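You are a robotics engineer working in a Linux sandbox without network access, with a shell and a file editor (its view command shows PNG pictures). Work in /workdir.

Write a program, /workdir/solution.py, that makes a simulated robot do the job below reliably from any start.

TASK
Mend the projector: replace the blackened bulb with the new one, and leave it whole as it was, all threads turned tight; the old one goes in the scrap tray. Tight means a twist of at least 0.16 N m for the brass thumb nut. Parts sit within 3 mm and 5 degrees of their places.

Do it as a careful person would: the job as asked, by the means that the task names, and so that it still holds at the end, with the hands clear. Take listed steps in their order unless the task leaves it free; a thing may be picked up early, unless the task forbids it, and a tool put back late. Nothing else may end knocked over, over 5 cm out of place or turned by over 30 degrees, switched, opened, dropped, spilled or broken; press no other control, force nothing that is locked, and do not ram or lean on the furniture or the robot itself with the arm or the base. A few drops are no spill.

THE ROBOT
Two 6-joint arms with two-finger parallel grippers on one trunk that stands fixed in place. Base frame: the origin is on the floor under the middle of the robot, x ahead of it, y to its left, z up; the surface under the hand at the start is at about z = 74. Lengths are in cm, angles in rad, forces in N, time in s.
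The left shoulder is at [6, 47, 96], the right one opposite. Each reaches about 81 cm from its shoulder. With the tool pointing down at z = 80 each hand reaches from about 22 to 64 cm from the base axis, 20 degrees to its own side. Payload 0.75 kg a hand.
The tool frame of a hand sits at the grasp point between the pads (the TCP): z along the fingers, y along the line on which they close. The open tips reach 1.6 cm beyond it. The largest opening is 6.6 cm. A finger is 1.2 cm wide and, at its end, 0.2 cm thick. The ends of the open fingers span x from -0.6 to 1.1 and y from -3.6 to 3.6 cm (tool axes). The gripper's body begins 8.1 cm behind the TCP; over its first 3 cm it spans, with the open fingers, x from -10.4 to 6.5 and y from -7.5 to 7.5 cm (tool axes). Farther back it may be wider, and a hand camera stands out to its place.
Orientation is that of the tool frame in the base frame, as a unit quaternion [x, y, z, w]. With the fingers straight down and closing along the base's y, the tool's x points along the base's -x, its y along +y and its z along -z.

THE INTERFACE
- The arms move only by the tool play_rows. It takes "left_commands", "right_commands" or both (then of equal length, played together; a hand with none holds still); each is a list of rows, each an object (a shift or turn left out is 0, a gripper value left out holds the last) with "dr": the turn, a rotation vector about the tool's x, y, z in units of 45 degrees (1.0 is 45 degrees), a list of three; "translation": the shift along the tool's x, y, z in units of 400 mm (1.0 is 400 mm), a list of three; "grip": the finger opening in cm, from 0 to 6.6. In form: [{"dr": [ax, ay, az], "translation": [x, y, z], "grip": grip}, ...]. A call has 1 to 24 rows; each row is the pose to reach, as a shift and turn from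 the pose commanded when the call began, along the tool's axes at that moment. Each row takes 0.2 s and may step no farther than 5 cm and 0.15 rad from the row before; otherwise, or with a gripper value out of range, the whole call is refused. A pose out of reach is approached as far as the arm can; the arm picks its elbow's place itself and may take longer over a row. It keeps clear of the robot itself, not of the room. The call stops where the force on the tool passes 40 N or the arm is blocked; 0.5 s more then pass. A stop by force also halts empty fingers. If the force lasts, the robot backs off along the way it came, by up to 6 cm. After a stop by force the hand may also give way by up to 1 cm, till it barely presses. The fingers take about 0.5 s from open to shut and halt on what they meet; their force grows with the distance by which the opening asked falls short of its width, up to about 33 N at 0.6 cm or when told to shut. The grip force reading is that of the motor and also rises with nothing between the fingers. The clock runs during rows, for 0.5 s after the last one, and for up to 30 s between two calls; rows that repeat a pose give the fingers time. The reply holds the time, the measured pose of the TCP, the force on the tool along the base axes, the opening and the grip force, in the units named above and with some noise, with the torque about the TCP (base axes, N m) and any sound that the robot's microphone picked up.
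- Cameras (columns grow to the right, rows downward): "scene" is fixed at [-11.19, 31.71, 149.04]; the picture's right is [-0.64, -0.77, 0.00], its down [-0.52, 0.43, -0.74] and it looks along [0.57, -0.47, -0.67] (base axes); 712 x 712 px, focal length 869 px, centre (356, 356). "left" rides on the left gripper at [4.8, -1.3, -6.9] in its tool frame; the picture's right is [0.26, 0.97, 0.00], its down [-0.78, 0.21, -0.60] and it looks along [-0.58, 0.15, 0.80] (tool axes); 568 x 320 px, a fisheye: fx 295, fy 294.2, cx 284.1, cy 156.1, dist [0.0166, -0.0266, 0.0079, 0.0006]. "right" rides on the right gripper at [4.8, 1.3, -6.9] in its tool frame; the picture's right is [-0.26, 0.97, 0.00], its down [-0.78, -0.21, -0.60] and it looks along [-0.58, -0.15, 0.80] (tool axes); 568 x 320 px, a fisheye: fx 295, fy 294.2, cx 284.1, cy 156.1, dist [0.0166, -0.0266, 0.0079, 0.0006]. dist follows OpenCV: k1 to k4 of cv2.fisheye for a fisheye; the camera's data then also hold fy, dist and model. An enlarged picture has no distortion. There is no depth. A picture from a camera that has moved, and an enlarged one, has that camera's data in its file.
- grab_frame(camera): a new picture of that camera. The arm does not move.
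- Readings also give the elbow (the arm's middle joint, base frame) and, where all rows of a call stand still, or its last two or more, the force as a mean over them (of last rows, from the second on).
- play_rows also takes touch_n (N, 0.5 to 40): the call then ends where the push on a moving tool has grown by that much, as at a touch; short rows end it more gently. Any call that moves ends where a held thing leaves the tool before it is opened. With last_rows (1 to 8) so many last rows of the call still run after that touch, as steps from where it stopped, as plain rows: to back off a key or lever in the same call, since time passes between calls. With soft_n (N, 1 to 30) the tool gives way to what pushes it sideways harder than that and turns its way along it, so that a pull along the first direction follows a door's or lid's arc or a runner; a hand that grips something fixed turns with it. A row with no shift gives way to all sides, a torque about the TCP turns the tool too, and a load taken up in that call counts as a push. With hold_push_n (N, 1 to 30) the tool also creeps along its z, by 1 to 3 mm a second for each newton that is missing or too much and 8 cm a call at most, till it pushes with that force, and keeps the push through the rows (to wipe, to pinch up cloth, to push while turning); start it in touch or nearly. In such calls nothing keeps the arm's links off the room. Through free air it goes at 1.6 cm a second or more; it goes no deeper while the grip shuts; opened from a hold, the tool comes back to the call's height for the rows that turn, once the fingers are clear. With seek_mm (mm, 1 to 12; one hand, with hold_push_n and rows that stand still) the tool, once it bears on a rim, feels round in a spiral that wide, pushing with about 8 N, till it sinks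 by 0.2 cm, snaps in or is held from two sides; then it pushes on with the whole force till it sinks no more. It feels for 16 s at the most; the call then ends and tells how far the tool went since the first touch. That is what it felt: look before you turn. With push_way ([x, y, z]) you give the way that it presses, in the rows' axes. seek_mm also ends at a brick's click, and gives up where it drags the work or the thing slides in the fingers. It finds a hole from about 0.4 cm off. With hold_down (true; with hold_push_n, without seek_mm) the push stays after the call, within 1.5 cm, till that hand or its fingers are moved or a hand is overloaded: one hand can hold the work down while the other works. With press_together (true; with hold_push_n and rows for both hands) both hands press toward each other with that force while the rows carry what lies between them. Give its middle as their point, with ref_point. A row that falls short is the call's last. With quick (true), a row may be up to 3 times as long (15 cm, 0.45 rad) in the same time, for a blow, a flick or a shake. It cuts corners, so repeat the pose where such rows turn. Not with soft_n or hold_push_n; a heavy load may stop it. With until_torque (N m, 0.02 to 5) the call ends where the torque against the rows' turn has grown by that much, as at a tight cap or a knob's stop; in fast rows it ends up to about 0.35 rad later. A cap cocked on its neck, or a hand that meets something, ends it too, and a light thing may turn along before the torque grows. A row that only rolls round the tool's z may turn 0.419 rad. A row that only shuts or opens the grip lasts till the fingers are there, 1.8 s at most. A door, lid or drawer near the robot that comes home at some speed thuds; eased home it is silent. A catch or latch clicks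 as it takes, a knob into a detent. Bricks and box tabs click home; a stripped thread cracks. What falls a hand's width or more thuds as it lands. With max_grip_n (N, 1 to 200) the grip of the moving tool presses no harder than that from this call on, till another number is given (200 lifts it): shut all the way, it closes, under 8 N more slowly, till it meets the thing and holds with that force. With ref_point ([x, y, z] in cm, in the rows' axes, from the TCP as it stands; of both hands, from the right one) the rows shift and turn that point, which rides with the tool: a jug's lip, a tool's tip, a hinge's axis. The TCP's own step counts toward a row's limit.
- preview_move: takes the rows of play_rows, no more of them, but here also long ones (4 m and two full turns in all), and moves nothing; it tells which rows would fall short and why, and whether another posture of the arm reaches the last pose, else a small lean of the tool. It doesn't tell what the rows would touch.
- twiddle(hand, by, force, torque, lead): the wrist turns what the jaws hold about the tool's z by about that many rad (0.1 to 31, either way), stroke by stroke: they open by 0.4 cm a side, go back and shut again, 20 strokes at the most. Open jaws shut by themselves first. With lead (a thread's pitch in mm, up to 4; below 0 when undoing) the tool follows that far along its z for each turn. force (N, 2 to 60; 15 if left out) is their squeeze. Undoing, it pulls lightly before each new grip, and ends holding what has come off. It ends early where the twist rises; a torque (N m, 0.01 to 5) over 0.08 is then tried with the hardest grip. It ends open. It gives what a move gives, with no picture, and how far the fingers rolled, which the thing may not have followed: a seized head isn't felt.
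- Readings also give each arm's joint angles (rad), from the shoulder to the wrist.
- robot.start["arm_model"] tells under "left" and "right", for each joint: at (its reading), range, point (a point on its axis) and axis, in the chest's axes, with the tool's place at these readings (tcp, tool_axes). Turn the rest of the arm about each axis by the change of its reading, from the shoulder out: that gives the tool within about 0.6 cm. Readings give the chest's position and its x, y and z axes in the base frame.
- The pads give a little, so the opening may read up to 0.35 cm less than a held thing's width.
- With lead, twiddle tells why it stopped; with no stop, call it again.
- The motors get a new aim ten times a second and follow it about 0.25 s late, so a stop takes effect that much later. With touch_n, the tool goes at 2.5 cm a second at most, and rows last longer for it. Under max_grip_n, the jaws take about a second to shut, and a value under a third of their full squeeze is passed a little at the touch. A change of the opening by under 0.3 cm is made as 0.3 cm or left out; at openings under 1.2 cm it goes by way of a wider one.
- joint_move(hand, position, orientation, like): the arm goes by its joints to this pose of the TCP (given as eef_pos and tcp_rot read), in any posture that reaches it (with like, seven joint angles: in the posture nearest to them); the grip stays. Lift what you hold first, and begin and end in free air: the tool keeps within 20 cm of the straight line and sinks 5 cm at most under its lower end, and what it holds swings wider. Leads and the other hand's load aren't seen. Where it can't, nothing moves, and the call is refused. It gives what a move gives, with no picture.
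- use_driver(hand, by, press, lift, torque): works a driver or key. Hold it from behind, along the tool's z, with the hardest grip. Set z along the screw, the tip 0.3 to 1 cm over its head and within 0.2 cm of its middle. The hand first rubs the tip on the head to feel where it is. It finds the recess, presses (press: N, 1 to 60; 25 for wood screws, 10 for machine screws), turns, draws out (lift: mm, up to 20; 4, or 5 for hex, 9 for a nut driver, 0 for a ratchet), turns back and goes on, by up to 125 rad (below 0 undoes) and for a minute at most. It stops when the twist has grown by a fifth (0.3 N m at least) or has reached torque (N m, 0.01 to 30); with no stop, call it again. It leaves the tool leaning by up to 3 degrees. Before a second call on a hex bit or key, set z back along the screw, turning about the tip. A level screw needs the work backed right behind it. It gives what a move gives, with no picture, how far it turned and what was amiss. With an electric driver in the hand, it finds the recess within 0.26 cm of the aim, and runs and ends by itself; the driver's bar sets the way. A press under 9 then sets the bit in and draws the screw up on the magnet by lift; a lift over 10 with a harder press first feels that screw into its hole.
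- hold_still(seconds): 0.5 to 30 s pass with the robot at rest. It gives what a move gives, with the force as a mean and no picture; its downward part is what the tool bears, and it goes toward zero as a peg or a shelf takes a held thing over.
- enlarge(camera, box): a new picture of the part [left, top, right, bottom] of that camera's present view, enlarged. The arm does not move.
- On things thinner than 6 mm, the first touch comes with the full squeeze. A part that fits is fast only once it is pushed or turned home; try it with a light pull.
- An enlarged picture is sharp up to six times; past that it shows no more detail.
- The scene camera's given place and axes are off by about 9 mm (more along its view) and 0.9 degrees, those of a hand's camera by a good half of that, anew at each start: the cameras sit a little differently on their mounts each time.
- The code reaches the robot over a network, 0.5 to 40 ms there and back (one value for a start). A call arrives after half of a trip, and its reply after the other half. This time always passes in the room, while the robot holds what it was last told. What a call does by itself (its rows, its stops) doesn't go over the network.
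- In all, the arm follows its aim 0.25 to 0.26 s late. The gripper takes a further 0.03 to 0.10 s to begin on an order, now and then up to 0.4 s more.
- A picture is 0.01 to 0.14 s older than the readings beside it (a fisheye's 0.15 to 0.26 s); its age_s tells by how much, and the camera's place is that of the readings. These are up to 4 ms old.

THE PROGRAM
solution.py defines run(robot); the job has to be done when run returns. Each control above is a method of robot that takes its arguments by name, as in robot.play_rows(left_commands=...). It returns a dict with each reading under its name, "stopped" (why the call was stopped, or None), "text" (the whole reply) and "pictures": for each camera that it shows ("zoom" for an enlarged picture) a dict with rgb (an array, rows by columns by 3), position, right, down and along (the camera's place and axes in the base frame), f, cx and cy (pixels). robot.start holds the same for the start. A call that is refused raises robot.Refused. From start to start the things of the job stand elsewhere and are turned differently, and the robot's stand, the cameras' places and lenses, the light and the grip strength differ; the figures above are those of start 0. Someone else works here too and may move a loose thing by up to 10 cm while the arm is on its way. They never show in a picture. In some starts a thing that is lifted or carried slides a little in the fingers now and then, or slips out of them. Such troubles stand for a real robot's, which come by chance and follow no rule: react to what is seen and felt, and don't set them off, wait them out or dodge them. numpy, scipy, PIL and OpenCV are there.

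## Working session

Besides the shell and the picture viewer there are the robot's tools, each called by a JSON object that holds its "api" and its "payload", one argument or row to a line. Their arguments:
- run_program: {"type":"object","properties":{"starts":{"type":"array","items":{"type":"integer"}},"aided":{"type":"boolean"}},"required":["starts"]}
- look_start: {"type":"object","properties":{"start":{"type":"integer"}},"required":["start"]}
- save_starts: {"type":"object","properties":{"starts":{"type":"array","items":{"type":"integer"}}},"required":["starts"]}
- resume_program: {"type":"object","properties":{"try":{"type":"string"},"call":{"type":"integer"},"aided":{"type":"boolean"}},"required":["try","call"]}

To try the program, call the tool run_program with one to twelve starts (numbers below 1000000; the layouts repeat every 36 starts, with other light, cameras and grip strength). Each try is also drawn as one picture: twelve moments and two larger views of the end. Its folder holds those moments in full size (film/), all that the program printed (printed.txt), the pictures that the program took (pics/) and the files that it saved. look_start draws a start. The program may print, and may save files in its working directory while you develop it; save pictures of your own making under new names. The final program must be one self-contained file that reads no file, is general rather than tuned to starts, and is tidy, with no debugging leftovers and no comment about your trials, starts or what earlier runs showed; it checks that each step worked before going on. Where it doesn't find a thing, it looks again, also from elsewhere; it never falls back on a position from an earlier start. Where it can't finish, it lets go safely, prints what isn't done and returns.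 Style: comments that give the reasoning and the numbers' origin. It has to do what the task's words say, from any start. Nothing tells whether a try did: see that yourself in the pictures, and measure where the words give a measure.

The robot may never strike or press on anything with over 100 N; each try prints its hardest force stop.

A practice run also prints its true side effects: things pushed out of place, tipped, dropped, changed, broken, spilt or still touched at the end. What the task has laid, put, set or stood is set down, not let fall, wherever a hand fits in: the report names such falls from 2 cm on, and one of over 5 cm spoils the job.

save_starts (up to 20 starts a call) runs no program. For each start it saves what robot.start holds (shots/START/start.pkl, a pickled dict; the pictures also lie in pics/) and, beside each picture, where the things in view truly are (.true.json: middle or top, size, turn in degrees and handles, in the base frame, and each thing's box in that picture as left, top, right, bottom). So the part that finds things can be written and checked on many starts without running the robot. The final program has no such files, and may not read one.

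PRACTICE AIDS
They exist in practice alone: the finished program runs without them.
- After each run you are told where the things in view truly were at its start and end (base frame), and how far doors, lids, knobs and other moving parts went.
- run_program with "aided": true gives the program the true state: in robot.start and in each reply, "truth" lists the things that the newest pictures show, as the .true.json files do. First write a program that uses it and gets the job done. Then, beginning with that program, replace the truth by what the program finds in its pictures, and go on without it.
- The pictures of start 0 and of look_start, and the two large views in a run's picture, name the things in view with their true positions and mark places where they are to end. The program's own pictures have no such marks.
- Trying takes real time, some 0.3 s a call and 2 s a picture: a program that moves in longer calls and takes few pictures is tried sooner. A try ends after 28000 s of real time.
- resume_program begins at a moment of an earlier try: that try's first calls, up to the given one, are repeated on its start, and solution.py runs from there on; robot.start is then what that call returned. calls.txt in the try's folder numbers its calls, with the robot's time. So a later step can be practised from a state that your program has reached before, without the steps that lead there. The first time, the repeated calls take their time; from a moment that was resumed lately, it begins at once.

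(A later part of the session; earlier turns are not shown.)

```bash
cd /workdir; sed -n '/===== 2/,$p' runs/016_start3/trace.txt | cut -c1-190 | grep -v "seated\|match projector OK"
```

```text
[74 140s] ===== 2 unscrew the nut
[76 150s] travel left [-0.36  0.16 94.91] q [ 0.72  0.47  1.27  0.    1.45 -2.85] err [ 0.09 -0.22  0.15] 0.0s
[85 158s]  advance left [-0.3   0.15 91.33] short -0.09 F [-0.7 -0.5  2.1] err [-0.08  0.01 -0.09]
[87 160s] pinch nut 2.5 pad in thing [-0.04  0.04  0.58]
[89 170s]  spun left 2.848 lag 0.004 F [-0.2 -0.4  0.8] M [-0.12 -0.01 -0.02] w 2.5
[96 180s] pinch nut 2.51 pad in thing [-0.06  0.09  0.54]
[98 190s]  spun left 2.850 lag 0.003 F [ 1.9 -0.9  3.5] M [ 0.16  0.01 -0.08] w 2.51
[107 203s] pinch nut 2.54 pad in thing [0.05 0.18 0.72]
[109 213s]  spun left 2.847 lag 0.006 F [-0.9  2.3  2.1] M [ 0.04 -0.01 -0.06] w 2.54
[115 222s] pinch nut 2.54 pad in thing [0.06 0.02 0.76]
[117 232s]  spun left 2.848 lag 0.006 F [ 1.1 -1.4 -0.1] M [-0.08 -0.11 -0.05] w 2.54
[123 241s] pinch nut 2.56 pad in thing [-0.02  0.07  0.74]
[125 250s]  spun left 2.845 lag 0.008 F [ 3.1 -1.7  1. ] M [ 0.01 -0.07 -0.05] w 2.56
[131 260s] pinch nut 2.55 pad in thing [-0.05  0.02  0.59]
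[133 269s]  spun left 2.848 lag 0.005 F [-1.1  0.5  3.8] M [-0.07 -0.11 -0.03] w 2.55
[138 278s] pinch nut 2.52 pad in thing [0.05 0.02 0.88]
[140 288s]  spun left 2.847 lag 0.006 F [ 4.1 -4.3  1.9] M [ 0.1   0.02 -0.03] w 2.52
[146 298s] pinch nut 2.54 pad in thing [0.14 0.01 0.76]
[148 308s]  spun left 2.855 lag -0.002 F [-1.1  1.8 -0.1] M [-0.06 -0.08  0.02] w 2.54
[151 311s]  load nut OK 21 33 0.83 d [-0.01  0.04  0.35] [ 0.08 -0.54 -0.  ] w 2.54 TRUE [-0.1  0.  93.3] y-16 t0 err [ 0.06 -0.03 -0.18]
[153 312s]  load nut OK 24 33 0.81 d [-0.02  0.    0.02] [ 0.03 -0.29  0.  ] w 2.54 TRUE [-0.1  0.  93.7] y-16 t0 err [ 0.    0.02 -0.28]
[153 312s] ===== 3 set the nut aside
[154 318s] travel left [-6.49 36.29 80.1 ] q [-0.14  0.22  2.26  0.01  0.69  1.58] err [ 0.16 -0.24  0.16] 0.2s
[155 318s]  load nut OK 27 35 0.69 d [-0.19 -0.01  0.23] [-0.05  1.1   0.  ] w 2.54 TRUE [-5.8 35.7 78.8] y-40 t2 err [-0.54  0.25 -0.62]
[164 325s]  advance left [-6.47 36.04 77.03] short 0.05 F [-3.5 -0.5  9.2] err [-0.04  0.01  0.05]
[168 330s]  match nut OK 31 52 0.93 d [ 0.08 -0.25 -0.09] [ 0.    0.01 -0.  ] TRUE [-5.9 35.7 75.7] y-40 t0 err [-0.58  0.05 -0.04]
[168 330s] ===== 4 set the cover aside
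[168 330s] plan cover 2.6 0.1s ('left', 'lean 1', array([ 0. ,  2.8, -3. ]))
[170 339s] travel left [ 0.31  2.46 93.19] q [ 0.67  0.44  1.4  -0.    1.35 -1.02] err [-0.03  0.26 -0.34] 0.2s
[181 349s]  advance left [-0.    2.5  87.59] short 0.07 F [ 0.5 -0.1  2.9] err [0.08 0.03 0.07]
[182 350s] pinch cover 5.75 pad in thing [ 0.08  2.82 -3.01]
[184 354s]  load cover OK 148 158 1.00 d [ 0.   -0.   -0.14] [0.1  0.01 0.33] w 5.75 TRUE [ 0.   3.  95.9] y-90 t1 err [0.08 0.03 0.01]
[186 363s] travel left [ 3.01 33.39 85.66] q [-0.02  0.32  1.84 -0.02  1.01  1.56] err [ 0.08 -0.04  0.05] 0.4s
[187 363s]  load cover OK 149 158 0.99 d [-0.  0.  0.] [ 0.03 -0.04  0.02] w 5.75 TRUE [ 3.5 32.9 82.5] y90 t1 err [-0.39  0.05 -0.05]
[195 372s]  advance left [ 3.01 33.38 82.37] short 0.75 F [-2.2  0.4 13.1] err [0.07 0.02 0.75]
[198 376s]  match cover OK 170 174 0.98 d [ 0.01 -0.03  0.01] [ 0.02 -0.03 -0.12] TRUE [ 3.5 32.9 79.9] y90 t0 err [-0.43  0.1   0.01]
[198 376s] ===== 5 set the heat glass aside
[198 376s] plan heat glass 2.7 0.7s ('left', 'lean 1', array([ 0.,  0., -3.]))
[200 384s] travel left [ 0.11  4.15 92.49] q [ 0.65  0.4   1.48  0.01  1.3  -0.59] err [-0.13  0.09 -0.06] 0.1s
[201 384s]  match projector NO 95 201 0.88 d [-0.24  0.01 -0.14] [-0.33  0.46 -0.08] TRUE [ 0.   9.8 82.6] y-90 t0 err [-0.27  0.1  -0.2 ]
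[201 384s] TROUBLE the heat glass is not where it was
[204 392s] travel left [-15.86  33.13 106.29] q [-0.07 -0.52  2.04 -0.01  1.64 -0.07] err [-0.19  0.15  0.3 ] 0.0s
[206 399s] travel right [-5.18 -8.83 94.53] q [1.05 0.79 0.78 0.01 1.29 0.03] err [-0.52  0.25 -0.34] 0.1s
[207 399s]  match projector NO 46 211 0.23 d [-0.68  1.05  0.02] [-0.    0.01 -0.09] TRUE [ 0.   9.8 82.6] y-90 t0 err [ 4.76 11.69  0.02]
[207 399s]  match projector NO 38 243 0.19 d [-0.93  0.62 -0.02] [-0.01  0.05  5.31] TRUE [ 0.   9.8 82.6] y-90 t0 err [ 5.68 11.02 -0.03]
[207 399s]  match projector NO 33 210 0.14 d [ 0.24 -0.31  0.  ] [0.02 0.17 1.29] TRUE [ 0.   9.8 82.6] y-90 t0 err [  0.93 -17.91  -0.  ]
[207 399s]  match projector NO 33 210 0.14 d [-0.23 -0.47  0.  ] [0.01 0.18 1.24] TRUE [ 0.   9.8 82.6] y-90 t0 err [  0.93 -17.91   0.  ]
[207 399s]  match projector NO 40 253 0.24 d [-0.53  1.   -0.04] [0.02 0.06 3.8 ] TRUE [ 0.   9.8 82.6] y-90 t0 err [ 7.72 11.09 -0.04]
[207 399s]  match projector NO 32 217 0.19 d [-0.16 -0.74  0.06] [0.04 0.08 0.8 ] TRUE [ 0.   9.8 82.6] y-90 t0 err [ 0.65 -7.22  0.07]
[207 399s] search projector False [-0.02  0.08 75.  ] 3.0s 
[208 405s] travel right [ -0.16 -10.59  94.26] q [ 0.94  0.67  1.07  0.09  0.91 -1.5 ] err [-0.01  0.07 -1.03] 0.0s
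[209 405s]  match projector NO 56 224 0.25 d [-1.08 -0.67 -0.06] [ 0.02 -0.09 -2.15] TRUE [ 0.   9.8 82.6] y-90 t0 err [-3.29 12.96 -0.06]
[209 405s]  match projector NO 59 232 0.18 d [0.07 0.67 0.12] [ 0.09 -0.18 -0.2 ] TRUE [ 0.   9.8 82.6] y-90 t0 err [ 0.08 -6.77  0.13]
[209 405s]  match projector NO 49 210 0.18 d [-1.2  -1.05 -0.02] [-0.02  0.1  -0.48] TRUE [ 0.   9.8 82.6] y-90 t0 err [-1.61 12.95 -0.02]
[209 405s]  match projector NO 47 207 0.14 d [-0.93 -0.79 -0.03] [ 0.03 -0.03  2.1 ] TRUE [ 0.   9.8 82.6] y-90 t0 err [-0.35 12.83 -0.02]
[209 405s]  match projector NO 42 236 0.14 d [ 1.03  1.02 -0.  ] [ 0.03 -0.04 -8.02] TRUE [ 0.   9.8 82.6] y-90 t0 err [-1.25 10.02  0.  ]
[209 405s]  match projector NO 49 236 0.15 d [ 1.05  0.94 -0.02] [ 0.01 -0.03 -8.03] TRUE [ 0.   9.8 82.6] y-90 t0 err [-1.23 10.1  -0.02]
[209 405s] search projector False [-0.02  0.08 75.  ] 3.0s 
[211 415s] travel right [-9.2  -5.34 94.26] q [ 1.13  0.66  1.06 -0.04  0.92  1.54] err [ 0.19 -0.16 -0.1 ] 0.0s
[212 415s]  match projector NO 27 146 0.20 d [ 0.22 -0.13 -0.  ] [ 0.01 -0.01  7.33] TRUE [ 0.   9.8 82.6] y-90 t0 err [ -7.4  -12.1   -0.01]
[212 415s]  match projector NO 17 177 0.02 d [ 0.92 -0.52 -0.04] [-0.08 -0.06  3.36] TRUE [ 0.   9.8 82.6] y-90 t0 err [  0.37 -14.53  -0.03]
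[212 415s]  match projector NO 25 164 0.12 d [-0.19  0.67 -0.01] [-0.02 -0.04  4.67] TRUE [ 0.   9.8 82.6] y-90 t0 err [ 0.5  -2.56 -0.01]
[212 415s]  match projector NO 44 183 0.26 d [-0.05  0.14 -0.  ] [ 0.04 -0.01  0.41] TRUE [ 0.   9.8 82.6] y-90 t0 err [ -4.   -12.82  -0.01]
[212 415s]  match projector NO 12 232 0.05 d [ 0.18  0.06 -0.03] [-0.07 -0.05 -0.21] TRUE [ 0.   9.8 82.6] y-90 t0 err [ 6.91 -6.71 -0.04]
[212 415s]  match projector NO 35 159 0.15 d [-0.64  0.23 -0.04] [ 0.02 -0.04  4.77] TRUE [ 0.   9.8 82.6] y-90 t0 err [ 9.11 -6.59 -0.03]
[212 415s] search projector False [-0.02  0.08 75.  ] 3.0s 
[214 425s] travel right [-14.85 -63.17 105.41] q [-0.08 -0.51  2.04  0.05  1.6  -0.07] err [-0.08  0.12  0.5 ] 0.0s
[215 429s] travel left [-12.16  -1.74  97.  ] q [ 0.95  0.22  1.59 -0.01  1.38  0.02] err [-0.12 -0.12 -0.06] 0.1s
[216 429s]  match projector NO 23 203 0.05 d [ 0.27 -0.12  0.  ] [0.05 0.04 1.54] TRUE [ 0.   9.8 82.6] y-90 t0 err [ -7.96 -18.26   0.01]
[216 429s]  match projector NO 23 232 0.05 d [ 0.2  -0.92 -0.03] [-0.06 -0.05 -4.38] TRUE [ 0.   9.8 82.6] y-90 t0 err [ -7.77 -19.98  -0.03]
[216 429s]  match projector NO 20 197 0.08 d [ 0.37 -0.27 -0.  ] [ 0.09 -0.15 -1.94] TRUE [ 0.   9.8 82.6] y-90 t0 err [ -7.87 -17.66  -0.03]
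[216 429s]  match projector NO 27 219 0.05 d [ 0.05  0.07 -0.02] [-0.08 -0.01 -5.84] TRUE [ 0.   9.8 82.6] y-90 t0 err [ -0.03 -22.76  -0.01]
[216 429s]  match projector NO 40 211 0.22 d [ 0.91 -0.58 -0.04] [-0.1   0.02 -6.84] TRUE [ 0.   9.8 82.6] y-90 t0 err [ 1.13 -2.63 -0.06]
[216 429s]  match projector NO 27 184 0.05 d [-0.15 -0.5   0.01] [ 0.   -0.02  5.46] TRUE [ 0.   9.8 82.6] y-90 t0 err [ -8.16 -17.69   0.  ]
[216 429s] search projector False [-9. -6. 75.] 3.0s 
[217 435s] travel left [ 4.89 -2.64 97.  ] q [ 0.71  0.71  0.8  -0.01  1.69  0.  ] err [-0.23 -0.11  0.01] 0.0s
[218 435s]  match projector NO 20 124 0.06 d [-0.41  0.01 -0.01] [0.05 0.02 2.24] TRUE [ 0.   9.8 82.6] y-90 t0 err [  2.29 -15.92  -0.  ]
[218 435s]  match projector NO 13 113 0.12 d [-0.34 -0.19 -0.01] [ 0.03 -0.02 -1.34] TRUE [ 0.   9.8 82.6] y-90 t0 err [  2.81 -16.28  -0.  ]
[218 435s]  match projector NO 12 113 0.13 d [-0.36 -0.41 -0.01] [ 0.01 -0.06 -1.9 ] TRUE [ 0.   9.8 82.6] y-90 t0 err [  2.88 -16.34  -0.01]
[218 435s]  match projector NO 16 108 0.12 d [-0.89 -0.43 -0.03] [ 0.02  0.04 -8.09] TRUE [ 0.   9.8 82.6] y-90 t0 err [  3.57 -16.6   -0.03]
[218 435s]  match projector NO 13 169 0.08 d [-1.1  -0.02 -0.01] [-0.03  0.01 -0.43] TRUE [ 0.   9.8 82.6] y-90 t0 err [  2.2  -14.41  -0.01]
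[218 435s]  match projector NO 30 199 0.09 d [ 0.23  0.78 -0.04] [-0.11  0.01 -0.23] TRUE [ 0.   9.8 82.6] y-90 t0 err [  6.14 -23.39  -0.02]
[218 435s] search projector False [ 9. -6. 75.] 2.9s 
[219 441s] travel left [-13.06  11.43  97.  ] q [ 0.72 -0.1   1.99 -0.01  1.3   0.01] err [-0.01 -0.08 -0.2 ] 0.0s
[220 441s]  match projector NO 25 225 0.04 d [-0.51 -0.73  0.  ] [ 0.05 -0.09 -1.67] TRUE [ 0.   9.8 82.6] y-90 t0 err [ -1.59 -16.85  -0.01]
[220 441s]  match projector NO 25 222 0.09 d [-0.3  -0.44  0.  ] [-0.01  0.05  0.01] TRUE [ 0.   9.8 82.6] y-90 t0 err [ -0.34 -18.6    0.  ]
[220 441s]  match projector NO 23 242 0.19 d [ 0.83 -0.96  0.  ] [ 0.07 -0.03 -0.49] TRUE [ 0.   9.8 82.6] y-90 t0 err [ 1.15 -6.51  0.  ]
[220 441s]  match projector NO 36 244 0.20 d [ 0.96 -0.31 -0.01] [ 0.11 -0.07  1.95] TRUE [ 0.   9.8 82.6] y-90 t0 err [ 1.52 -6.64 -0.01]
[220 441s]  match projector NO 25 231 0.02 d [ 0.88  0.59 -0.02] [ 0.09 -0.05  5.36] TRUE [ 0.   9.8 82.6] y-90 t0 err [  0.32 -15.56  -0.04]
[220 441s]  match projector NO 50 200 0.12 d [-0.44 -0.15 -0.03] [ 0.04 -0.07 -0.02] TRUE [ 0.   9.8 82.6] y-90 t0 err [-4.97 -1.19 -0.03]
[220 441s] search projector False [-9.  8. 75.] 2.9s 
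[221 447s] travel left [ 4.28 10.42 97.  ] q [ 0.48  0.39  1.34 -0.    1.47  0.  ] err [0.19 0.07 0.12] 0.0s
[222 447s]  match projector NO 19 240 0.05 d [ 0.35  0.07 -0.01] [-0.04  0.   -0.02] TRUE [ 0.   9.8 82.6] y-90 t0 err [25.03 -2.76 -1.02]
[222 447s]  match projector NO 24 238 0.03 d [ 0.37 -0.01  0.  ] [ 0.02 -0.01 -5.86] TRUE [ 0.   9.8 82.6] y-90 t0 err [27.28 -2.97 -0.99]
[222 447s]  match projector NO 23 240 0.05 d [ 0.29 -0.08  0.03] [0.03 0.03 0.54] TRUE [ 0.   9.8 82.6] y-90 t0 err [25.06 -2.86 -0.97]
[222 447s]  match projector NO 19 239 0.04 d [0.59 0.67 0.  ] [ 0.06  0.01 -0.1 ] TRUE [ 0.   9.8 82.6] y-90 t0 err [27.4  -3.56 -1.  ]
[222 447s]  match projector NO 24 189 0.17 d [ 0.93  0.56 -0.  ] [-0.04 -0.12 -8.43] TRUE [ 0.   9.8 82.6] y-90 t0 err [ 4.21 -6.38  0.  ]
[222 447s] search projector True [ 9.  8. 75.] 2.9s [ 0.18  0.32 79.94] rot [ 0.1  -0.52  1.01]
[222 447s] plan heat glass 2.7 0.7s ('left', 'lean 1', array([-0., -0., -3.]))
[223 453s] travel left [ 0.1   4.32 92.55] q [ 0.65  0.38  1.49 -0.    1.28 -0.56] err [-0.07 -0.14  0.13] 0.0s
[238 466s]  advance left [ 0.05  4.06 87.09] short 0.02 F [ 0.7 -0.7  2.9] err [0.12 0.02 0.02]
[239 468s] pinch heat glass 4.22 pad in thing [-0.    0.1  -3.33]
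[241 471s]  load heat glass OK 83 98 0.68 d [ 0.12 -0.01  0.03] [ 0.07 -0.77  0.  ] w 4.22 TRUE [-0.1  4.6 92.8] y-90 t0 err [ 0.02  0.   -0.08]
[243 472s]  load heat glass OK 82 98 0.68 d [-0. -0.  0.] [-0.02 -0.02  0.  ] w 4.22 TRUE [-0.1  4.6 93. ] y-90 t0 err [-0.06  0.05 -0.03]
[244 477s] travel left [-6.1  29.94 84.3 ] q [ 0.07  0.11  2.22 -0.    0.84 -0.12] err [ 0.14 -0.03  0.01] 0.5s
[245 477s]  load heat glass OK 79 97 0.67 d [-0.01  0.   -0.01] [-0.79  0.28  0.01] w 4.22 TRUE [-5.9 30.  82. ] y-27 t1 err [-0.45  0.03 -0.19]
[253 485s]  advance left [-6.1  29.91 81.  ] short 0.54 F [-2.2  0.5 11. ] err [ 0.06 -0.04  0.54]
[257 490s]  match heat glass OK 87 134 0.60 d [ 0.05 -0.07 -0.24] [ 0.05 -0.19  0.38] TRUE [-6.  29.9 79.3] y-28 t0 err [-0.38 -0.01 -0.24]
[257 490s] ===== 6 pull the old bulb
[257 490s] plan old bulb 7.8 0.6s ('left', 'lean 1', array([ 0. , -0. ,  1.4]))
[258 494s] travel left [-15.86  33.13 106.29] q [-0.07 -0.51  2.04 -0.01  1.64 -0.07] err [-0.    0.11 -0.17] 0.0s
[260 501s] travel right [-0.41 -7.05 84.9 ] q [0.89 0.78 1.42 1.58 0.36 1.1 ] err [-0.5   0.13 -0.3 ] 0.0s
[270 516s]  advance right [ 1.31 -1.85 80.28] short 0.86 F [-3.2 -3.8  5.8] err [-0.02  0.25  0.86]
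[271 517s]  push right -14 at [ 1.36 -1.71 81.14] F [-0.2  1.4 22.5] w 0.0
[271 517s] plan old bulb inf 1.5s None
[271 517s] plan old bulb 2.2 0.3s ('left', 'lean 1', array([-0. ,  0. ,  1.4]))
[272 524s] travel left [ 0.07  4.36 92.14] q [ 0.65  0.4   1.48  0.    1.29 -0.94] err [ 0.09 -0.25  0.1 ] 0.0s
[282 535s]  advance left [ 0.08  3.98 87.04] short 0.03 F [ 0.4 -0.8  2.5] err [-0.02  0.04  0.03]
[283 536s] pinch old bulb 2.37 pad in thing [-0.07  0.05  1.38]
[284 538s]  push left 8 at [ 0.02  4.04 87.01] F [-3.7  2.8 -7.8] w 2.37
[285 539s]  push left 12 at [ 0.01  4.03 87.01] F [ -4.6   2.1 -16.4] w 2.37
[286 540s] heard: pop
[286 540s]  push left 16 at [ 0.18  3.74 87.57] F [-1.4  0.7 -2.9] w 2.37
[287 542s]  push left 20 at [ 1.02  3.11 89.02] F [ 0.2 -0.7 -3.4] w 2.38
[289 544s]  push right 0 at [ 1.39 -1.64 81.29] F [-0.9  0.4  1.7] w 0.0
[291 548s] ===== 7 lay the old bulb in the tray
[293 555s] travel right [-14.85 -63.17 105.41] q [-0.08 -0.49  2.05  0.05  1.6  -0.07] err [ 0.   -0.01 -0.11] 0.0s
[295 566s] travel left [ -1.74 -18.42  84.05] q [ 1.23  0.91  1.2  -1.2   1.05  1.9 ] err [ 0.21  0.17 -0.29] 0.3s
[296 566s]  match tray OK 23 28 0.92 d [-0.45  0.53 -0.06] [0.05 0.01 1.68] TRUE [  0.  -17.9  76.1] y-90 t0 err [ 0.   -0.01 -0.06]
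[302 574s]  advance left [ -2.2  -17.97  79.18] short 1.36 F [-1.8  5.8  5.5] err [ 0.12 -0.2   1.35]
[306 578s]  match old bulb NO 19 37 0.68 d [-1.9   0.3  -0.01] [ 0.  -0.   2.7] TRUE [ -0.5 -17.9  76.7] y87 t90 err [-1.27  0.08 -0.06]
[308 586s] travel left [-15.86  33.13 106.29] q [-0.07 -0.51  2.04  0.    1.64 -0.07] err [-0.06 -0.1  -0.19] 0.1s
[309 591s] travel right [ -3.25 -22.22  93.25] q [0.88 0.6  1.11 0.01 1.45 0.04] err [-0.05  0.16  0.06] 0.0s
[311 593s]  match old bulb NO 37 79 0.87 d [-0.2  -0.22 -0.  ] [0.   0.   6.89] TRUE [ -0.5 -17.9  76.7] y87 t90 err [-0.29 -0.08 -0.05]
[311 593s]  match old bulb NO 36 79 0.87 d [-0.2   0.14  0.  ] [-0.    0.   -6.59] TRUE [ -0.5 -17.9  76.7] y87 t90 err [-0.29 -0.08 -0.05]
[311 593s]  match old bulb NO 25 66 0.52 d [-0.14 -0.12 -0.02] [-0.   -0.01 -2.42] TRUE [ -0.5 -17.9  76.7] y87 t90 err [ 1.21 -4.34 -0.47]
[311 593s]  match old bulb NO 25 76 0.58 d [-0.09 -0.12 -0.  ] [ 0.   -0.    4.26] TRUE [ -0.5 -17.9  76.7] y87 t90 err [ 0.18  0.02 -0.05]
[311 593s]  match old bulb NO 19 69 0.41 d [ 0.27 -0.4   0.01] [ 0.   -0.01 -7.74] TRUE [ -0.5 -17.9  76.7] y87 t90 err [ 2.7  -3.9  -0.44]
[311 593s]  match old bulb NO 22 66 0.50 d [-1.18 -0.18 -0.02] [-0.    0.01  0.1 ] TRUE [ -0.5 -17.9  76.7] y87 t90 err [ 1.29 -4.4  -0.47]
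[311 593s] search old bulb False [  0.13 -18.12  75.  ] 2.7s 
[312 599s] travel right [  2.45 -23.53  93.06] q [ 0.78  0.63  1.06  0.04  1.37 -1.48] err [-0.08  0.17  0.08] 0.0s
[313 599s]  match old bulb NO 37 78 0.97 d [ 0.06 -0.13 -0.02] [0.   0.01 4.45] TRUE [ -0.5 -17.9  76.7] y87 t90 err [-0.03  0.01 -0.07]
[313 599s]  match old bulb NO 38 78 0.97 d [ 0.08  0.24 -0.02] [ 0.   -0.   -8.77] TRUE [ -0.5 -17.9  76.7] y87 t90 err [-0.02  0.02 -0.07]
[313 599s]  match old bulb NO 19 76 0.55 d [ 0.42  0.16 -0.  ] [-0.    0.   -8.31] TRUE [ -0.5 -17.9  76.7] y87 t90 err [ 4.69  2.14 -0.05]
[313 599s]  match old bulb NO 21 79 0.50 d [ 0.18 -0.21 -0.  ] [-0.   -0.01 -5.28] TRUE [ -0.5 -17.9  76.7] y87 t90 err [ 0.45 -0.08 -0.05]
[313 599s]  match old bulb NO 19 76 0.55 d [0.42 0.2  0.  ] [ 0.   -0.    5.14] TRUE [ -0.5 -17.9  76.7] y87 t90 err [ 4.69  2.14 -0.05]
[313 599s]  match old bulb NO 21 76 0.56 d [0.42 0.16 0.  ] [ 0.   -0.    5.27] TRUE [ -0.5 -17.9  76.7] y87 t90 err [ 4.69  2.14 -0.05]
[313 599s] search old bulb False [  0.13 -18.12  75.  ] 2.9s 
[315 609s] travel right [ -5.62 -16.87  93.06] q [0.97 0.63 1.06 0.02 1.36 1.51] err [ 0.1  -0.06 -0.06] 0.0s
[316 609s]  match old bulb NO 31 77 0.88 d [-0.09  0.07 -0.03] [ 0.    0.01 -0.38] TRUE [ -0.5 -17.9  76.7] y87 t90 err [-0.18  0.21 -0.08]
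[316 609s]  match old bulb NO 26 54 0.72 d [ 0.02 -0.03 -0.  ] [-0.   -0.    6.94] TRUE [ -0.5 -17.9  76.7] y87 t90 err [ 5.73  7.75 -0.45]
[316 609s]  match old bulb NO 22 78 0.47 d [ 0.13 -0.04 -0.02] [ 0.    0.01 -4.03] TRUE [ -0.5 -17.9  76.7] y87 t90 err [ 0.04  0.1  -0.07]
[316 609s]  match old bulb NO 25 76 0.50 d [-0.01  0.04 -0.02] [-0.    0.01  1.01] TRUE [ -0.5 -17.9  76.7] y87 t90 err [-1.58  0.18 -0.07]
[316 609s]  match old bulb NO 31 77 0.86 d [-0.1   0.06 -0.03] [-0.    0.01 -8.6 ] TRUE [ -0.5 -17.9  76.7] y87 t90 err [-0.19  0.2  -0.08]
[316 609s]  match old bulb NO 22 76 0.49 d [-0.15  0.22 -0.02] [0.   0.   3.98] TRUE [ -0.5 -17.9  76.7] y87 t90 err [-1.72  0.36 -0.07]
[316 609s] search old bulb False [  0.13 -18.12  75.  ] 2.7s 
[317 615s] travel right [  3.95 -22.93  92.6 ] q [0.76 0.7  0.96 0.03 1.41 0.02] err [-0.16 -0.14 -0.01] 0.0s
[318 615s]  match old bulb NO 17 70 0.40 d [0.37 0.05 0.  ] [ 0.   -0.   -6.35] TRUE [ -0.5 -17.9  76.7] y87 t90 err [ 4.43  2.15 -0.05]
[318 615s]  match old bulb NO 20 76 0.39 d [0.22 0.17 0.01] [-0.    0.   -0.06] TRUE [ -0.5 -17.9  76.7] y87 t90 err [ 4.64  1.87 -0.04]
[318 615s]  match old bulb NO 22 46 0.78 d [-0.17 -0.43 -0.02] [-0.    0.01  6.32] TRUE [ -0.5 -17.9  76.7] y87 t90 err [-0.11 -0.17 -0.07]
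[318 615s]  match old bulb NO 17 51 0.68 d [0.28 0.14 0.  ] [0.   0.   4.53] TRUE [ -0.5 -17.9  76.7] y87 t90 err [ 1.78  4.4  -0.45]
[318 615s]  match old bulb NO 21 74 0.36 d [0.51 0.34 0.01] [ 0.    0.   -4.83] TRUE [ -0.5 -17.9  76.7] y87 t90 err [ 2.37  3.16 -0.44]
[318 615s]  match old bulb NO 22 46 0.78 d [-0.16  0.24 -0.01] [-0.    0.01 -6.54] TRUE [ -0.5 -17.9  76.7] y87 t90 err [-0.1  -0.22 -0.06]
[318 615s] search old bulb False [  9. -18.  75.] 3.0s 
[319 621s] travel right [-11.78 -22.53  93.25] q [1.01 0.42 1.43 0.03 1.32 0.03] err [ 0.08  0.07 -0.65] 0.0s
[320 621s]  match old bulb OK 39 77 0.87 d [-0.16 -0.19 -0.02] [0.   0.03 5.96] TRUE [ -0.5 -17.9  76.7] y87 t90 err [-0.3   0.07 -0.07]
[320 621s]  match old bulb NO 37 77 0.87 d [-0.15  0.17 -0.03] [-0.    0.03 -7.47] TRUE [ -0.5 -17.9  76.7] y87 t90 err [-0.29  0.07 -0.08]
[320 621s]  match old bulb NO 28 57 0.60 d [ 0.14 -0.2  -0.  ] [-0.   -0.   -1.75] TRUE [ -0.5 -17.9  76.7] y87 t90 err [ 1.48  9.54 -0.45]
[320 621s]  match old bulb OK 29 57 0.60 d [ 0.18 -0.2  -0.  ] [-0.   -0.   -1.74] TRUE [ -0.5 -17.9  76.7] y87 t90 err [ 1.48  9.54 -0.45]
[320 621s]  match old bulb NO 26 71 0.58 d [-0.94 -0.26 -0.01] [ 0.    0.   -4.71] TRUE [ -0.5 -17.9  76.7] y87 t90 err [-0.72  0.   -0.06]
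[320 621s]  match old bulb NO 26 64 0.66 d [0.31 0.5  0.04] [0.   0.   4.25] TRUE [ -0.5 -17.9  76.7] y87 t90 err [ 5.61  7.32 -0.41]
[320 621s] search old bulb True [ -9. -18.  75.] 2.8s [ -0.8  -17.83  76.63] rot [ 126.51    1.61 -126.58]
[320 621s] ===== 8 stand the new bulb in the socket
[320 621s] plan new bulb 7.7 0.3s ('right', 'lean 65', array([0.08, 0.3 , 0.22]))
[320 621s] plan new bulb 6.2 3.0s ('left', 'lean 105', array([ 0.19, -0.  ,  0.35]))
[321 633s] travel right [-14.85 -63.17 105.41] q [-0.09 -0.5   2.04  0.05  1.6  -0.07] err [-0.1   0.06  0.32] 0.0s
[323 639s] travel left [ 5.9  -9.39 81.57] q [ 0.73  0.88  1.02  0.18  1.09 -0.76] err [-0.08 -0.43  0.23] 0.1s
[324 639s]  match new bulb OK 31 54 0.73 d [-0.02  0.51  0.02] [0.01 0.   1.11] TRUE [  5.9 -10.   76.3] y10 t90 err [ 0.09  0.45 -0.03]
[327 642s]  match new bulb OK 50 77 0.76 d [ 0.16 -0.4   0.07] [ 0.01  0.   -0.75] TRUE [  5.9 -10.   76.3] y10 t90 err [0.25 0.05 0.02]
[335 650s]  advance left [  6.22 -10.32  77.69] short -0.12 F [-5.8  4.9  1.4] err [ 0.08 -0.02 -0.11]
[336 652s] pinch new bulb 2.37 pad in thing [0.28 0.18 0.47]
[338 654s]  load new bulb OK 35 54 0.82 d [-0.13  0.03  0.18] [ 0.05 -0.58  0.52] w 2.37 TRUE [ 5.8 -9.8 77.4] y11 t91 err [ 0.4  -0.08 -0.12]
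[340 655s]  load new bulb OK 35 55 0.84 d [-0.02  0.01  0.02] [ 0.02 -0.28  0.25] w 2.37 TRUE [ 5.5 -9.7 77.6] y10 t92 err [ 0.39 -0.06 -0.14]
[342 666s] travel left [-13.46  -2.51  79.18] q [ 1.1   0.55  1.77 -0.31  0.97  2.08] err [-0.02  0.15 -0.64] 0.2s
[343 666s]  load new bulb OK 34 54 0.66 d [ 0.09  0.   -0.29] [-0.06 -0.88 -0.72] w 2.37 TRUE [-13.8  -2.6  77.6] y136 t90 err [-0.05 -0.07 -0.24]
[352 674s]  advance left [-13.33  -2.39  75.61] short 0.55 F [-3.6  6.8 12.2] err [0.03 0.13 0.55]
[356 679s]  match new bulb OK 47 60 0.84 d [-0.1  -0.14 -0.15] [-0.04  0.04 -0.06] TRUE [-13.6  -2.6  75.2] y135 t90 err [-0.18 -0.11 -0.1 ]
[356 679s] plan new bulb 2.6 0.3s ('left', 'lean 78', array([ 0.2 , -0.  ,  0.26]))
[358 689s] travel left [-13.07  -2.    80.47] q [ 0.87  0.46  1.85  0.28  0.88 -1.7 ] err [-0.05 -0.08  0.01] 0.1s
[359 689s]  match new bulb NO 35 66 0.48 d [ 0.29  0.41 -0.08] [-0.    0.    0.67] TRUE [-13.6  -2.6  75.2] y135 t90 err [ 0.11  0.3  -0.03]
[359 689s] TROUBLE the new bulb is not where it was
[362 697s] travel left [-16.75   1.69  93.25] q [ 1.    0.07  1.9  -0.    1.2   0.  ] err [-0.2   0.    0.27] 0.0s
[363 697s]  match new bulb NO 29 77 0.72 d [-0.43 -0.02 -0.02] [-0.    0.    7.65] TRUE [-13.6  -2.6  75.2] y135 t90 err [-0.25 -0.13  0.03]
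[363 697s]  match new bulb NO 30 77 0.72 d [-0.07 -0.37 -0.02] [-0.    0.   -5.83] TRUE [-13.6  -2.6  75.2] y135 t90 err [-0.25 -0.13  0.03]
[363 697s]  match new bulb NO 22 79 0.53 d [-0.04  0.02 -0.02] [-0.    0.   -1.74] TRUE [-13.6  -2.6  75.2] y135 t90 err [1.22 0.63 0.03]
[363 697s]  match new bulb NO 18 79 0.47 d [ 0.03 -0.48 -0.01] [ 0.   -0.    6.66] TRUE [-13.6  -2.6  75.2] y135 t90 err [1.29 0.49 0.04]
[363 697s]  match new bulb NO 19 78 0.47 d [ 0.55 -0.39  0.  ] [ 0.01 -0.01 -9.17] TRUE [-13.6  -2.6  75.2] y135 t90 err [-0.36  0.22  0.05]
[363 697s]  match new bulb NO 18 77 0.60 d [ 0.23 -0.24  0.01] [ 0.   -0.01  6.23] TRUE [-13.6  -2.6  75.2] y135 t90 err [ 0.05 -0.36  0.06]
[363 697s] search new bulb False [-13.78  -2.71  75.  ] 2.9s 
[364 704s] travel left [-18.64  -4.87  93.25] q [ 1.12  0.23  1.7  -0.01  1.26  1.53] err [-0.05  0.13 -0.18] 0.0s
[365 704s]  match new bulb NO 32 78 0.73 d [-0.16  0.15 -0.01] [ 0.01 -0.01  5.46] TRUE [-13.6  -2.6  75.2] y135 t90 err [-0.34 -0.32  0.04]
[365 704s]  match new bulb NO 31 78 0.72 d [-0.16 -0.23 -0.01] [ 0.01 -0.01 -7.39] TRUE [-13.6  -2.6  75.2] y135 t90 err [-0.34 -0.34  0.04]
[365 704s]  match new bulb NO 24 77 0.50 d [ 0.   0.7 -0. ] [-0.    0.    9.51] TRUE [-13.6  -2.6  75.2] y135 t90 err [1.26 1.3  0.05]
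[365 704s]  match new bulb NO 22 60 0.59 d [-0.06  0.18 -0.  ] [-0.01  0.01 -8.13] TRUE [-13.6  -2.6  75.2] y135 t90 err [-4.6  -3.58  0.05]
[365 704s]  match new bulb NO 24 61 0.58 d [ 0.21 -0.07  0.  ] [-0.    0.01  3.05] TRUE [-13.6  -2.6  75.2] y135 t90 err [-4.7  -3.46  0.05]
[365 704s]  match new bulb NO 20 78 0.69 d [-0.14  0.16  0.01] [ 0.02 -0.02  9.09] TRUE [-13.6  -2.6  75.2] y135 t90 err [ 0.04 -0.67  0.06]
[365 704s] search new bulb False [-13.78  -2.71  75.  ] 2.9s 
[367 713s] travel left [-9.96  0.97 93.25] q [ 0.87  0.23  1.7  -0.    1.25 -1.52] err [-0.02 -0.21  0.02] 0.0s
[368 713s]  match new bulb OK 42 77 0.59 d [ 0.08  0.31 -0.  ] [ 0.01 -0.01  5.37] TRUE [-13.6  -2.6  75.2] y135 t90 err [-0.11 -0.17  0.05]
[368 713s]  match new bulb NO 35 76 0.61 d [ 0.05 -0.04 -0.02] [ 0.   -0.   -7.41] TRUE [-13.6  -2.6  75.2] y135 t90 err [-0.13 -0.15  0.03]
[368 713s]  match new bulb NO 33 78 0.46 d [0.39 0.25 0.01] [ 0.01 -0.01 -5.74] TRUE [-13.6  -2.6  75.2] y135 t90 err [0.93 0.86 0.06]
[368 713s]  match new bulb NO 19 77 0.41 d [ 0.08 -0.04 -0.01] [ 0.   -0.    4.59] TRUE [-13.6  -2.6  75.2] y135 t90 err [1.34 0.21 0.04]
[368 713s]  match new bulb NO 25 78 0.42 d [-0.37 -0.33 -0.  ] [ 0.   -0.01  5.98] TRUE [-13.6  -2.6  75.2] y135 t90 err [1.28 0.28 0.52]
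[368 713s]  match new bulb NO 22 76 0.50 d [ 0.36 -0.01  0.  ] [ -0.     0.   -13.92] TRUE [-13.6  -2.6  75.2] y135 t90 err [0.9  0.96 0.05]
[368 713s] search new bulb False [-13.78  -2.71  75.  ] 2.8s 
[369 720s] travel left [-12.16  -1.74  93.25] q [ 0.94  0.25  1.67 -0.    1.26  0.  ] err [0.05 0.12 0.  ] 0.0s
[370 720s]  match new bulb OK 37 68 0.69 d [-0.68  0.48 -0.02] [0.   0.01 1.36] TRUE [-13.6  -2.6  75.2] y135 t90 err [ 13.   -15.28   1.43]
[370 720s]  match new bulb OK 26 46 0.80 d [-0.56  0.57 -0.02] [-0.    0.01 -1.77] TRUE [-13.6  -2.6  75.2] y135 t90 err [ 13.12 -15.91   1.43]
[370 720s]  match new bulb OK 34 62 0.73 d [-0.71  0.23 -0.01] [ 0.    0.01 11.59] TRUE [-13.6  -2.6  75.2] y135 t90 err [ 12.97 -15.17   1.44]
[370 720s]  match new bulb OK 45 77 0.54 d [-0.03 -0.13 -0.04] [ 0.   -0.   -8.66] TRUE [-13.6  -2.6  75.2] y135 t90 err [-0.15 -0.25  0.01]
[370 720s]  match new bulb NO 23 46 0.81 d [-0.54  0.53 -0.01] [  0.    -0.02 -14.21] TRUE [-13.6  -2.6  75.2] y135 t90 err [ 13.14 -15.95   1.44]
[370 720s]  match new bulb OK 44 77 0.54 d [-0.03 -0.13 -0.04] [ 0.   -0.    4.78] TRUE [-13.6  -2.6  75.2] y135 t90 err [-0.15 -0.25  0.01]
[370 720s] search new bulb True [-9. -6. 75.] 2.8s [ -0.6  -17.88  76.63] rot [-125.67    3.45  125.7 ]
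[370 720s] plan new bulb 4.0 0.4s ('left', 'lean 65', array([ 0.18, -0.  ,  0.22]))
[371 726s] travel left [ -2.79 -17.76  81.71] q [ 1.1   0.9   1.04 -0.45  1.07  1.24] err [-0.05  0.18 -0.35] 0.0s
[372 726s]  match new bulb NO 17 55 0.40 d [ 0.74 -0.   -0.02] [0.   0.01 0.48] TRUE [-13.6  -2.6  75.2] y135 t90 err [ 13.73 -15.29   1.43]
[372 726s] TROUBLE the new bulb is not where it was
```

```bash
cd /workdir; f(){ sed -n "/===== $2/,\$p" runs/016_start$1/trace.txt | cut -c1-170 | grep -v "seated\|match projector OK\|spun"; }; echo 1; f 1 3; echo 20; f 20 5; echo 6; f 6 2 | grep -v "pinch nut"; echo 18; f 18 2 | head -8; echo 4; f 4 2 | head -8
```

```text
1
[207 441s] ===== 3 set the nut aside
[209 451s] travel left [-6.18 35.96 80.21] q [ 0.27  0.11  2.44 -0.05  0.62  0.15] err [ 0.13 -0.38  0.11] 0.2s
[210 451s]  load nut OK 26 33 0.87 d [-0.1   0.04  0.09] [0.03 0.7  0.  ] w 2.54 TRUE [-6.5 35.5 78.7] y-117 t3 err [ 0.27  0.12 -0.44]
[219 458s]  advance left [-6.31 35.93 77.  ] short 0.30 F [-0.6 -1.1  8.2] err [-0.03 -0.04  0.3 ]
[223 462s]  match nut OK 36 52 0.86 d [-0.24 -0.09 -0.13] [ 0.01 -0.   -0.04] TRUE [-6.8 35.8 75.7] y-116 t0 err [ 0.02  0.07 -0.08]
[223 462s] ===== 4 set the cover aside
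[223 462s] plan cover 2.6 0.1s ('left', 'lean 1', array([ 0. ,  2.8, -3. ]))
[224 468s] travel left [ 0.06  2.41 93.19] q [ 0.92  0.56  1.21 -0.07  1.41 -0.79] err [ 0.02  0.55 -0.54] 0.2s
[239 483s]  advance left [-0.14  2.3  87.58] short 0.21 F [-0.8  2.3  0.9] err [-0.02  0.03  0.2 ]
[240 484s] pinch cover 5.74 pad in thing [-0.01  2.84 -2.87]
[242 488s]  load cover OK 146 154 0.98 d [ 0.06 -0.01  0.11] [-0.39 -0.11 -0.3 ] w 5.74 TRUE [ 0.   2.7 95.7] y-90 t0 err [0.01 0.11 0.03]
[243 493s] travel left [ 2.71 32.7  86.06] q [ 0.29  0.2   2.03 -0.05  0.96 -2.13] err [ 0.06 -0.14  0.03] 0.2s
[244 493s]  load cover OK 145 154 0.98 d [ 0.  0. -0.] [-0.12 -0.08 -0.  ] w 5.74 TRUE [ 2.9 32.8 82.5] y-135 t0 err [ 0.17  0.01 -0.07]
[251 502s]  advance left [ 2.7  32.7  82.76] short 0.75 F [2.3 0.1 7.2] err [0.09 0.01 0.75]
[254 506s]  match cover OK 160 165 0.97 d [ 0.01 -0.05  0.05] [-0.05  0.03 -0.14] TRUE [ 2.9 33.  79.9] y-135 t0 err [ 0.19 -0.05  0.05]
[254 506s] ===== 5 set the heat glass aside
[254 506s] plan heat glass 2.7 0.5s ('left', 'lean 1', array([-0.,  0., -3.]))
[255 511s] travel left [-0.26  3.97 92.49] q [ 0.91  0.51  1.28 -0.06  1.36 -1.24] err [ 0.04 -0.15  0.56] 0.0s
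[272 527s]  advance left [-0.29  4.01 87.09] short -0.02 F [ 1.4 -1.5  1. ] err [-0.    0.07 -0.02]
[273 529s] pinch heat glass 4.22 pad in thing [ 0.01  0.06 -3.02]
[275 532s]  load heat glass OK 83 101 0.66 d [0.01 0.01 0.03] [ 0.3  -0.26 -0.01] w 4.21 TRUE [-0.1  4.5 93.6] y-90 t0 err [-0.03  0.01 -0.07]
[275 532s] TROUBLE the left arm has no free way to [-6.8 29.8 84.6]
[275 532s] TROUBLE the left arm has no free way to [-6.8 29.8 84.6]
20
[226 453s] ===== 5 set the heat glass aside
[226 453s] plan heat glass 2.6 0.5s ('left', 'lean 1', array([-0.,  0., -3.]))
[227 458s] travel left [ 0.26  3.97 92.63] q [ 0.71  0.28  1.68  0.02  1.2  -0.38] err [ 0.14  0.27 -0.91] 0.1s
[243 475s]  advance left [ 0.27  3.94 87.14] short 0.25 F [ 0.4 -0.9  1.8] err [ 0.18 -0.2   0.25]
[244 477s] pinch heat glass 4.2 pad in thing [ 0.13 -0.18 -2.92]
[245 482s] STOP play_rows stopped in row 14 (left hand): the held thing left the tool; the commanded pose is now the measured one
[245 482s] TROUBLE the left arm was stopped in row 14 (left hand): the held thing left the tool; the commanded pose is now the measured one
[245 482s] TROUBLE the left arm has no free way to [-6.  30.3 84.7]
6
[47 101s] ===== 2 unscrew the nut
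[49 112s] travel right [-0.16 -0.37 94.91] q [ 0.87  0.81  0.68 -0.04  1.69  2.85] err [ 0.02 -0.09 -0.18] 0.1s
[56 119s]  advance right [-0.13 -0.28 91.23] short 0.88 F [4.9 5.5 1.3] err [0.1  0.1  0.88]
[56 119s] TROUBLE the fingers met something short of the nut
[59 124s] travel right [-0.14 -0.28 94.73] q [ 0.87  0.83  0.67 -0.04  1.7   2.85] err [ 0.03  0.06 -0.3 ] 0.0s
[68 133s]  advance right [-0.12 -0.31 91.21] short -0.12 F [6.2 7.3 1.1] err [-0.05  0.02 -0.12]
[179 386s]  load nut OK 24 33 0.78 d [-0.14 -0.04  0.55] [-0.07 -0.74  0.  ] w 2.54 TRUE [ 0.1  0.  93.4] y158 t1 err [-0.16 -0.   -0.39]
[181 387s]  load nut OK 26 34 0.79 d [-0.06 -0.03  0.09] [-0.03 -0.18  0.  ] w 2.54 TRUE [ 0.1  0.  93.6] y158 t1 err [-0.23 -0.06 -0.42]
[181 387s] ===== 3 set the nut aside
[182 392s] travel right [-14.16   8.91  79.26] q [ 1.17  0.94  0.99 -0.03  1.25 -2.07] err [-0.07 -0.13 -0.36] 0.1s
[183 392s]  load nut OK 21 35 0.51 d [ 0.04 -0.03 -0.02] [-0.03 -0.48 -0.  ] w 2.54 TRUE [-13.8   8.8  77.2] y130 t1 err [-0.23  0.1  -0.29]
[192 403s]  advance right [-14.22   8.88  75.94] short 0.45 F [-2.8 -8.3  4.7] err [0.09 0.05 0.46]
[196 408s]  match nut OK 37 52 0.94 d [ 0.14 -0.11 -0.03] [-0.    0.02 -0.  ] TRUE [-13.6   8.9  74.8] y130 t0 err [-0.16  0.05 -0.08]
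[196 408s] ===== 4 set the cover aside
[196 408s] plan cover 4.3 0.1s ('left', 'lean 33', array([ 0. ,  2.8, -3. ]))
[198 416s] travel right [-14.89 -43.85 105.71] q [-0.08 -0.48  2.03 -0.01  1.62 -0.07] err [-0.2   0.17  0.15] 0.1s
[199 422s] travel left [ 0.44  6.39 92.29] q [ 0.76  0.62  1.22  0.53  1.02 -1.1 ] err [-0.41 -0.59  0.38] 0.0s
[214 434s]  advance left [-0.04  2.62 87.47] short -0.17 F [-4.3  3.9  0.5] err [ 0.03  0.08 -0.26]
[215 435s] pinch cover 5.76 pad in thing [ 0.05  2.78 -3.25]
[217 439s]  load cover OK 111 152 0.91 d [ 0.47 -0.01 -0.48] [-0.02 -0.34  0.22] w 5.76 TRUE [ 0.   2.8 94.5] y-90 t1 err [ 0.01 -0.07 -0.09]
[219 440s]  load cover OK 127 148 0.95 d [ 0.19 -0.01 -0.14] [-0.26  0.59  0.07] w 5.76 TRUE [ 0.   2.8 95.5] y-90 t1 err [ 0.01  0.19 -0.03]
[220 445s] travel left [ 3.   32.53 85.38] q [ 0.21  0.42  1.86  0.78  0.94 -1.87] err [-0.18 -0.03 -0.29] 0.2s
[221 445s]  load cover OK 112 150 0.93 d [-0.11 -0.    0.07] [-0.1  -0.75 -0.31] w 5.76 TRUE [ 2.9 32.7 82.1] y-90 t1 err [-0.11  0.06 -0.03]
[228 452s]  advance left [ 3.02 32.69 82.11] short 0.81 F [-1.7  1.5  7.1] err [-0.1  -0.17  0.8 ]
[231 456s]  match cover OK 180 193 1.00 d [-0.07  0.08  0.06] [-0.08  0.03 -0.56] TRUE [ 3.  32.7 79.9] y-91 t0 err [-0.13  0.23  0.05]
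[231 456s] ===== 5 set the heat glass aside
[231 456s] plan heat glass 3.4 0.6s ('left', 'lean 21', array([-0.,  0., -3.]))
[232 461s] travel left [-0.44  5.8  92.07] q [ 0.84  0.64  1.11  0.2   1.11 -0.62] err [0.16 0.09 0.32] 0.1s
[244 474s]  advance left [-0.07  4.67 87.04] short 0.01 F [-2.4  2.1  1. ] err [-0.01 -0.06  0.03]
[245 476s] pinch heat glass 4.2 pad in thing [-0.01  0.02 -3.19]
[247 479s]  load heat glass OK 77 87 0.71 d [ 0.02 -0.01 -0.06] [-0.23 -0.49  0.26] w 4.2 TRUE [-0.1  4.5 92.5] y-90 t1 err [ 0.03 -0.   -0.08]
[249 480s]  load heat glass OK 78 87 0.73 d [ 0.    0.   -0.01] [-0.01  0.04  0.01] w 4.2 TRUE [ 0.   4.3 93.9] y-90 t1 err [-0.03  0.05 -0.12]
[251 488s] travel left [-6.61 29.98 84.41] q [ 0.78  0.19  2.17 -0.5   0.67  1.35] err [ 0.02  0.   -0.04] 0.2s
[252 488s]  load heat glass OK 79 86 0.73 d [ 0.01 -0.01  0.01] [-0.09  0.3   0.1 ] w 4.2 TRUE [-6.3 29.9 81.7] y1 t0 err [-0.21  0.08  0.05]
[260 496s]  advance left [-6.6  29.98 81.12] short 0.91 F [ 0.1  1.5 10.7] err [ 0.19 -0.09  0.9 ]
[264 501s]  match heat glass OK 90 108 0.79 d [ 0.14  0.01 -0.06] [ 0.05 -0.09 -0.01] TRUE [-6.1 29.8 79.3] y0 t0 err [-0.08  0.13 -0.06]
[264 501s] ===== 6 pull the old bulb
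[264 501s] plan old bulb 9.3 0.6s ('right', 'lean 9', array([0. , 0. , 1.4]))
[266 509s] travel left [-7.53  1.86 84.93] q [ 1.26  0.67  1.64 -1.56  0.72 -0.13] err [-0.03 -0.41  0.19] 0.2s
[276 523s]  advance left [-3.2  -0.21 80.22] short 0.80 F [-1.8  4.   6. ] err [ 0.14 -0.13  0.81]
[277 525s]  push left -14 at [-3.07 -0.18 81.07] F [ 3.  -3.7 24.1] w 0.0
[277 525s] plan old bulb 10.4 1.0s ('right', 'lean 9', array([-0. , -0. ,  1.4]))
[279 533s] travel right [-1.59  4.04 91.73] q [ 0.98  0.8   0.84 -0.14  1.41 -2.5 ] err [-0.32  0.18 -0.5 ] 0.0s
[295 550s]  advance right [-0.44  4.24 87.03] short -0.19 F [-4.  -5.7  0.5] err [-0.05 -0.13 -0.2 ]
[296 551s] pinch old bulb 2.35 pad in thing [-0.15  0.02  1.2 ]
[297 553s] heard: pop
[297 553s]  push right 8 at [-0.26  4.44 87.9 ] F [ 1.2  2.2 -2.9] w 2.35
[298 554s]  push right 12 at [ 0.64  4.8  90.  ] F [ 4.   4.6 -2.1] w 2.35
[300 557s]  push left 0 at [-3.14 -0.2  81.06] F [ 0.  -0.1  2.9] w 0.0
[302 560s] ===== 7 lay the old bulb in the tray
[302 560s] TROUBLE the left arm has no free way to [-15.5  53.4 106.1]
[305 566s] TROUBLE the left arm has no free way to [-15.5  53.4 106.1]
18
[62 133s] ===== 2 unscrew the nut
[64 142s] travel left [-0.5   0.25 94.86] q [ 0.65  0.83  0.64  0.07  1.57 -2.85] err [ 0.05  0.03 -0.  ] 0.0s
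[73 149s]  advance left [-0.44  0.13 91.18] short 0.05 F [-9.2  8.  -1.2] err [-0.04 -0.03  0.05]
[78 154s] pinch nut 2.5 pad in thing [-0.04  0.03  0.64]
[83 168s]  match projector NO 41 139 0.77 d [-0.19 -0.16 -0.14] [-0.04 -0.04 -4.24] TRUE [-0.1  9.8 82.6] y-90 t0 err [ 0.78 -0.27 -0.15]
[83 168s] TROUBLE the nut is not where it was
[84 170s] Traceback (most recent call last):
  File "solution.py", line 1835, in run
4
[45 94s] ===== 2 unscrew the nut
[46 101s] travel right [-15.06 -48.4  105.9 ] q [-0.08 -0.51  2.05  0.03  1.59 -0.05] err [-0.24  0.22  0.13] 0.0s
[48 109s] travel left [-0.46  0.4  94.84] q [ 0.93  0.85  0.63 -0.    1.57 -2.84] err [-0.47 -0.41 -0.45] 0.1s
[56 117s]  advance left [-0.37  0.33 91.32] short -0.08 F [-7.5  8.9 -0.3] err [-0.07  0.16 -0.09]
[63 123s] pinch nut 2.51 pad in thing [-0.03 -0.02  0.55]
[68 138s]  match projector NO 45 138 0.74 d [ 0.07 -0.12  0.17] [-0.11  0.04 -4.49] TRUE [-0.1  9.8 82.6] y-90 t0 err [ 1.14 -0.21  0.16]
[68 138s] TROUBLE the nut is not where it was
[69 140s] Traceback (most recent call last):
```

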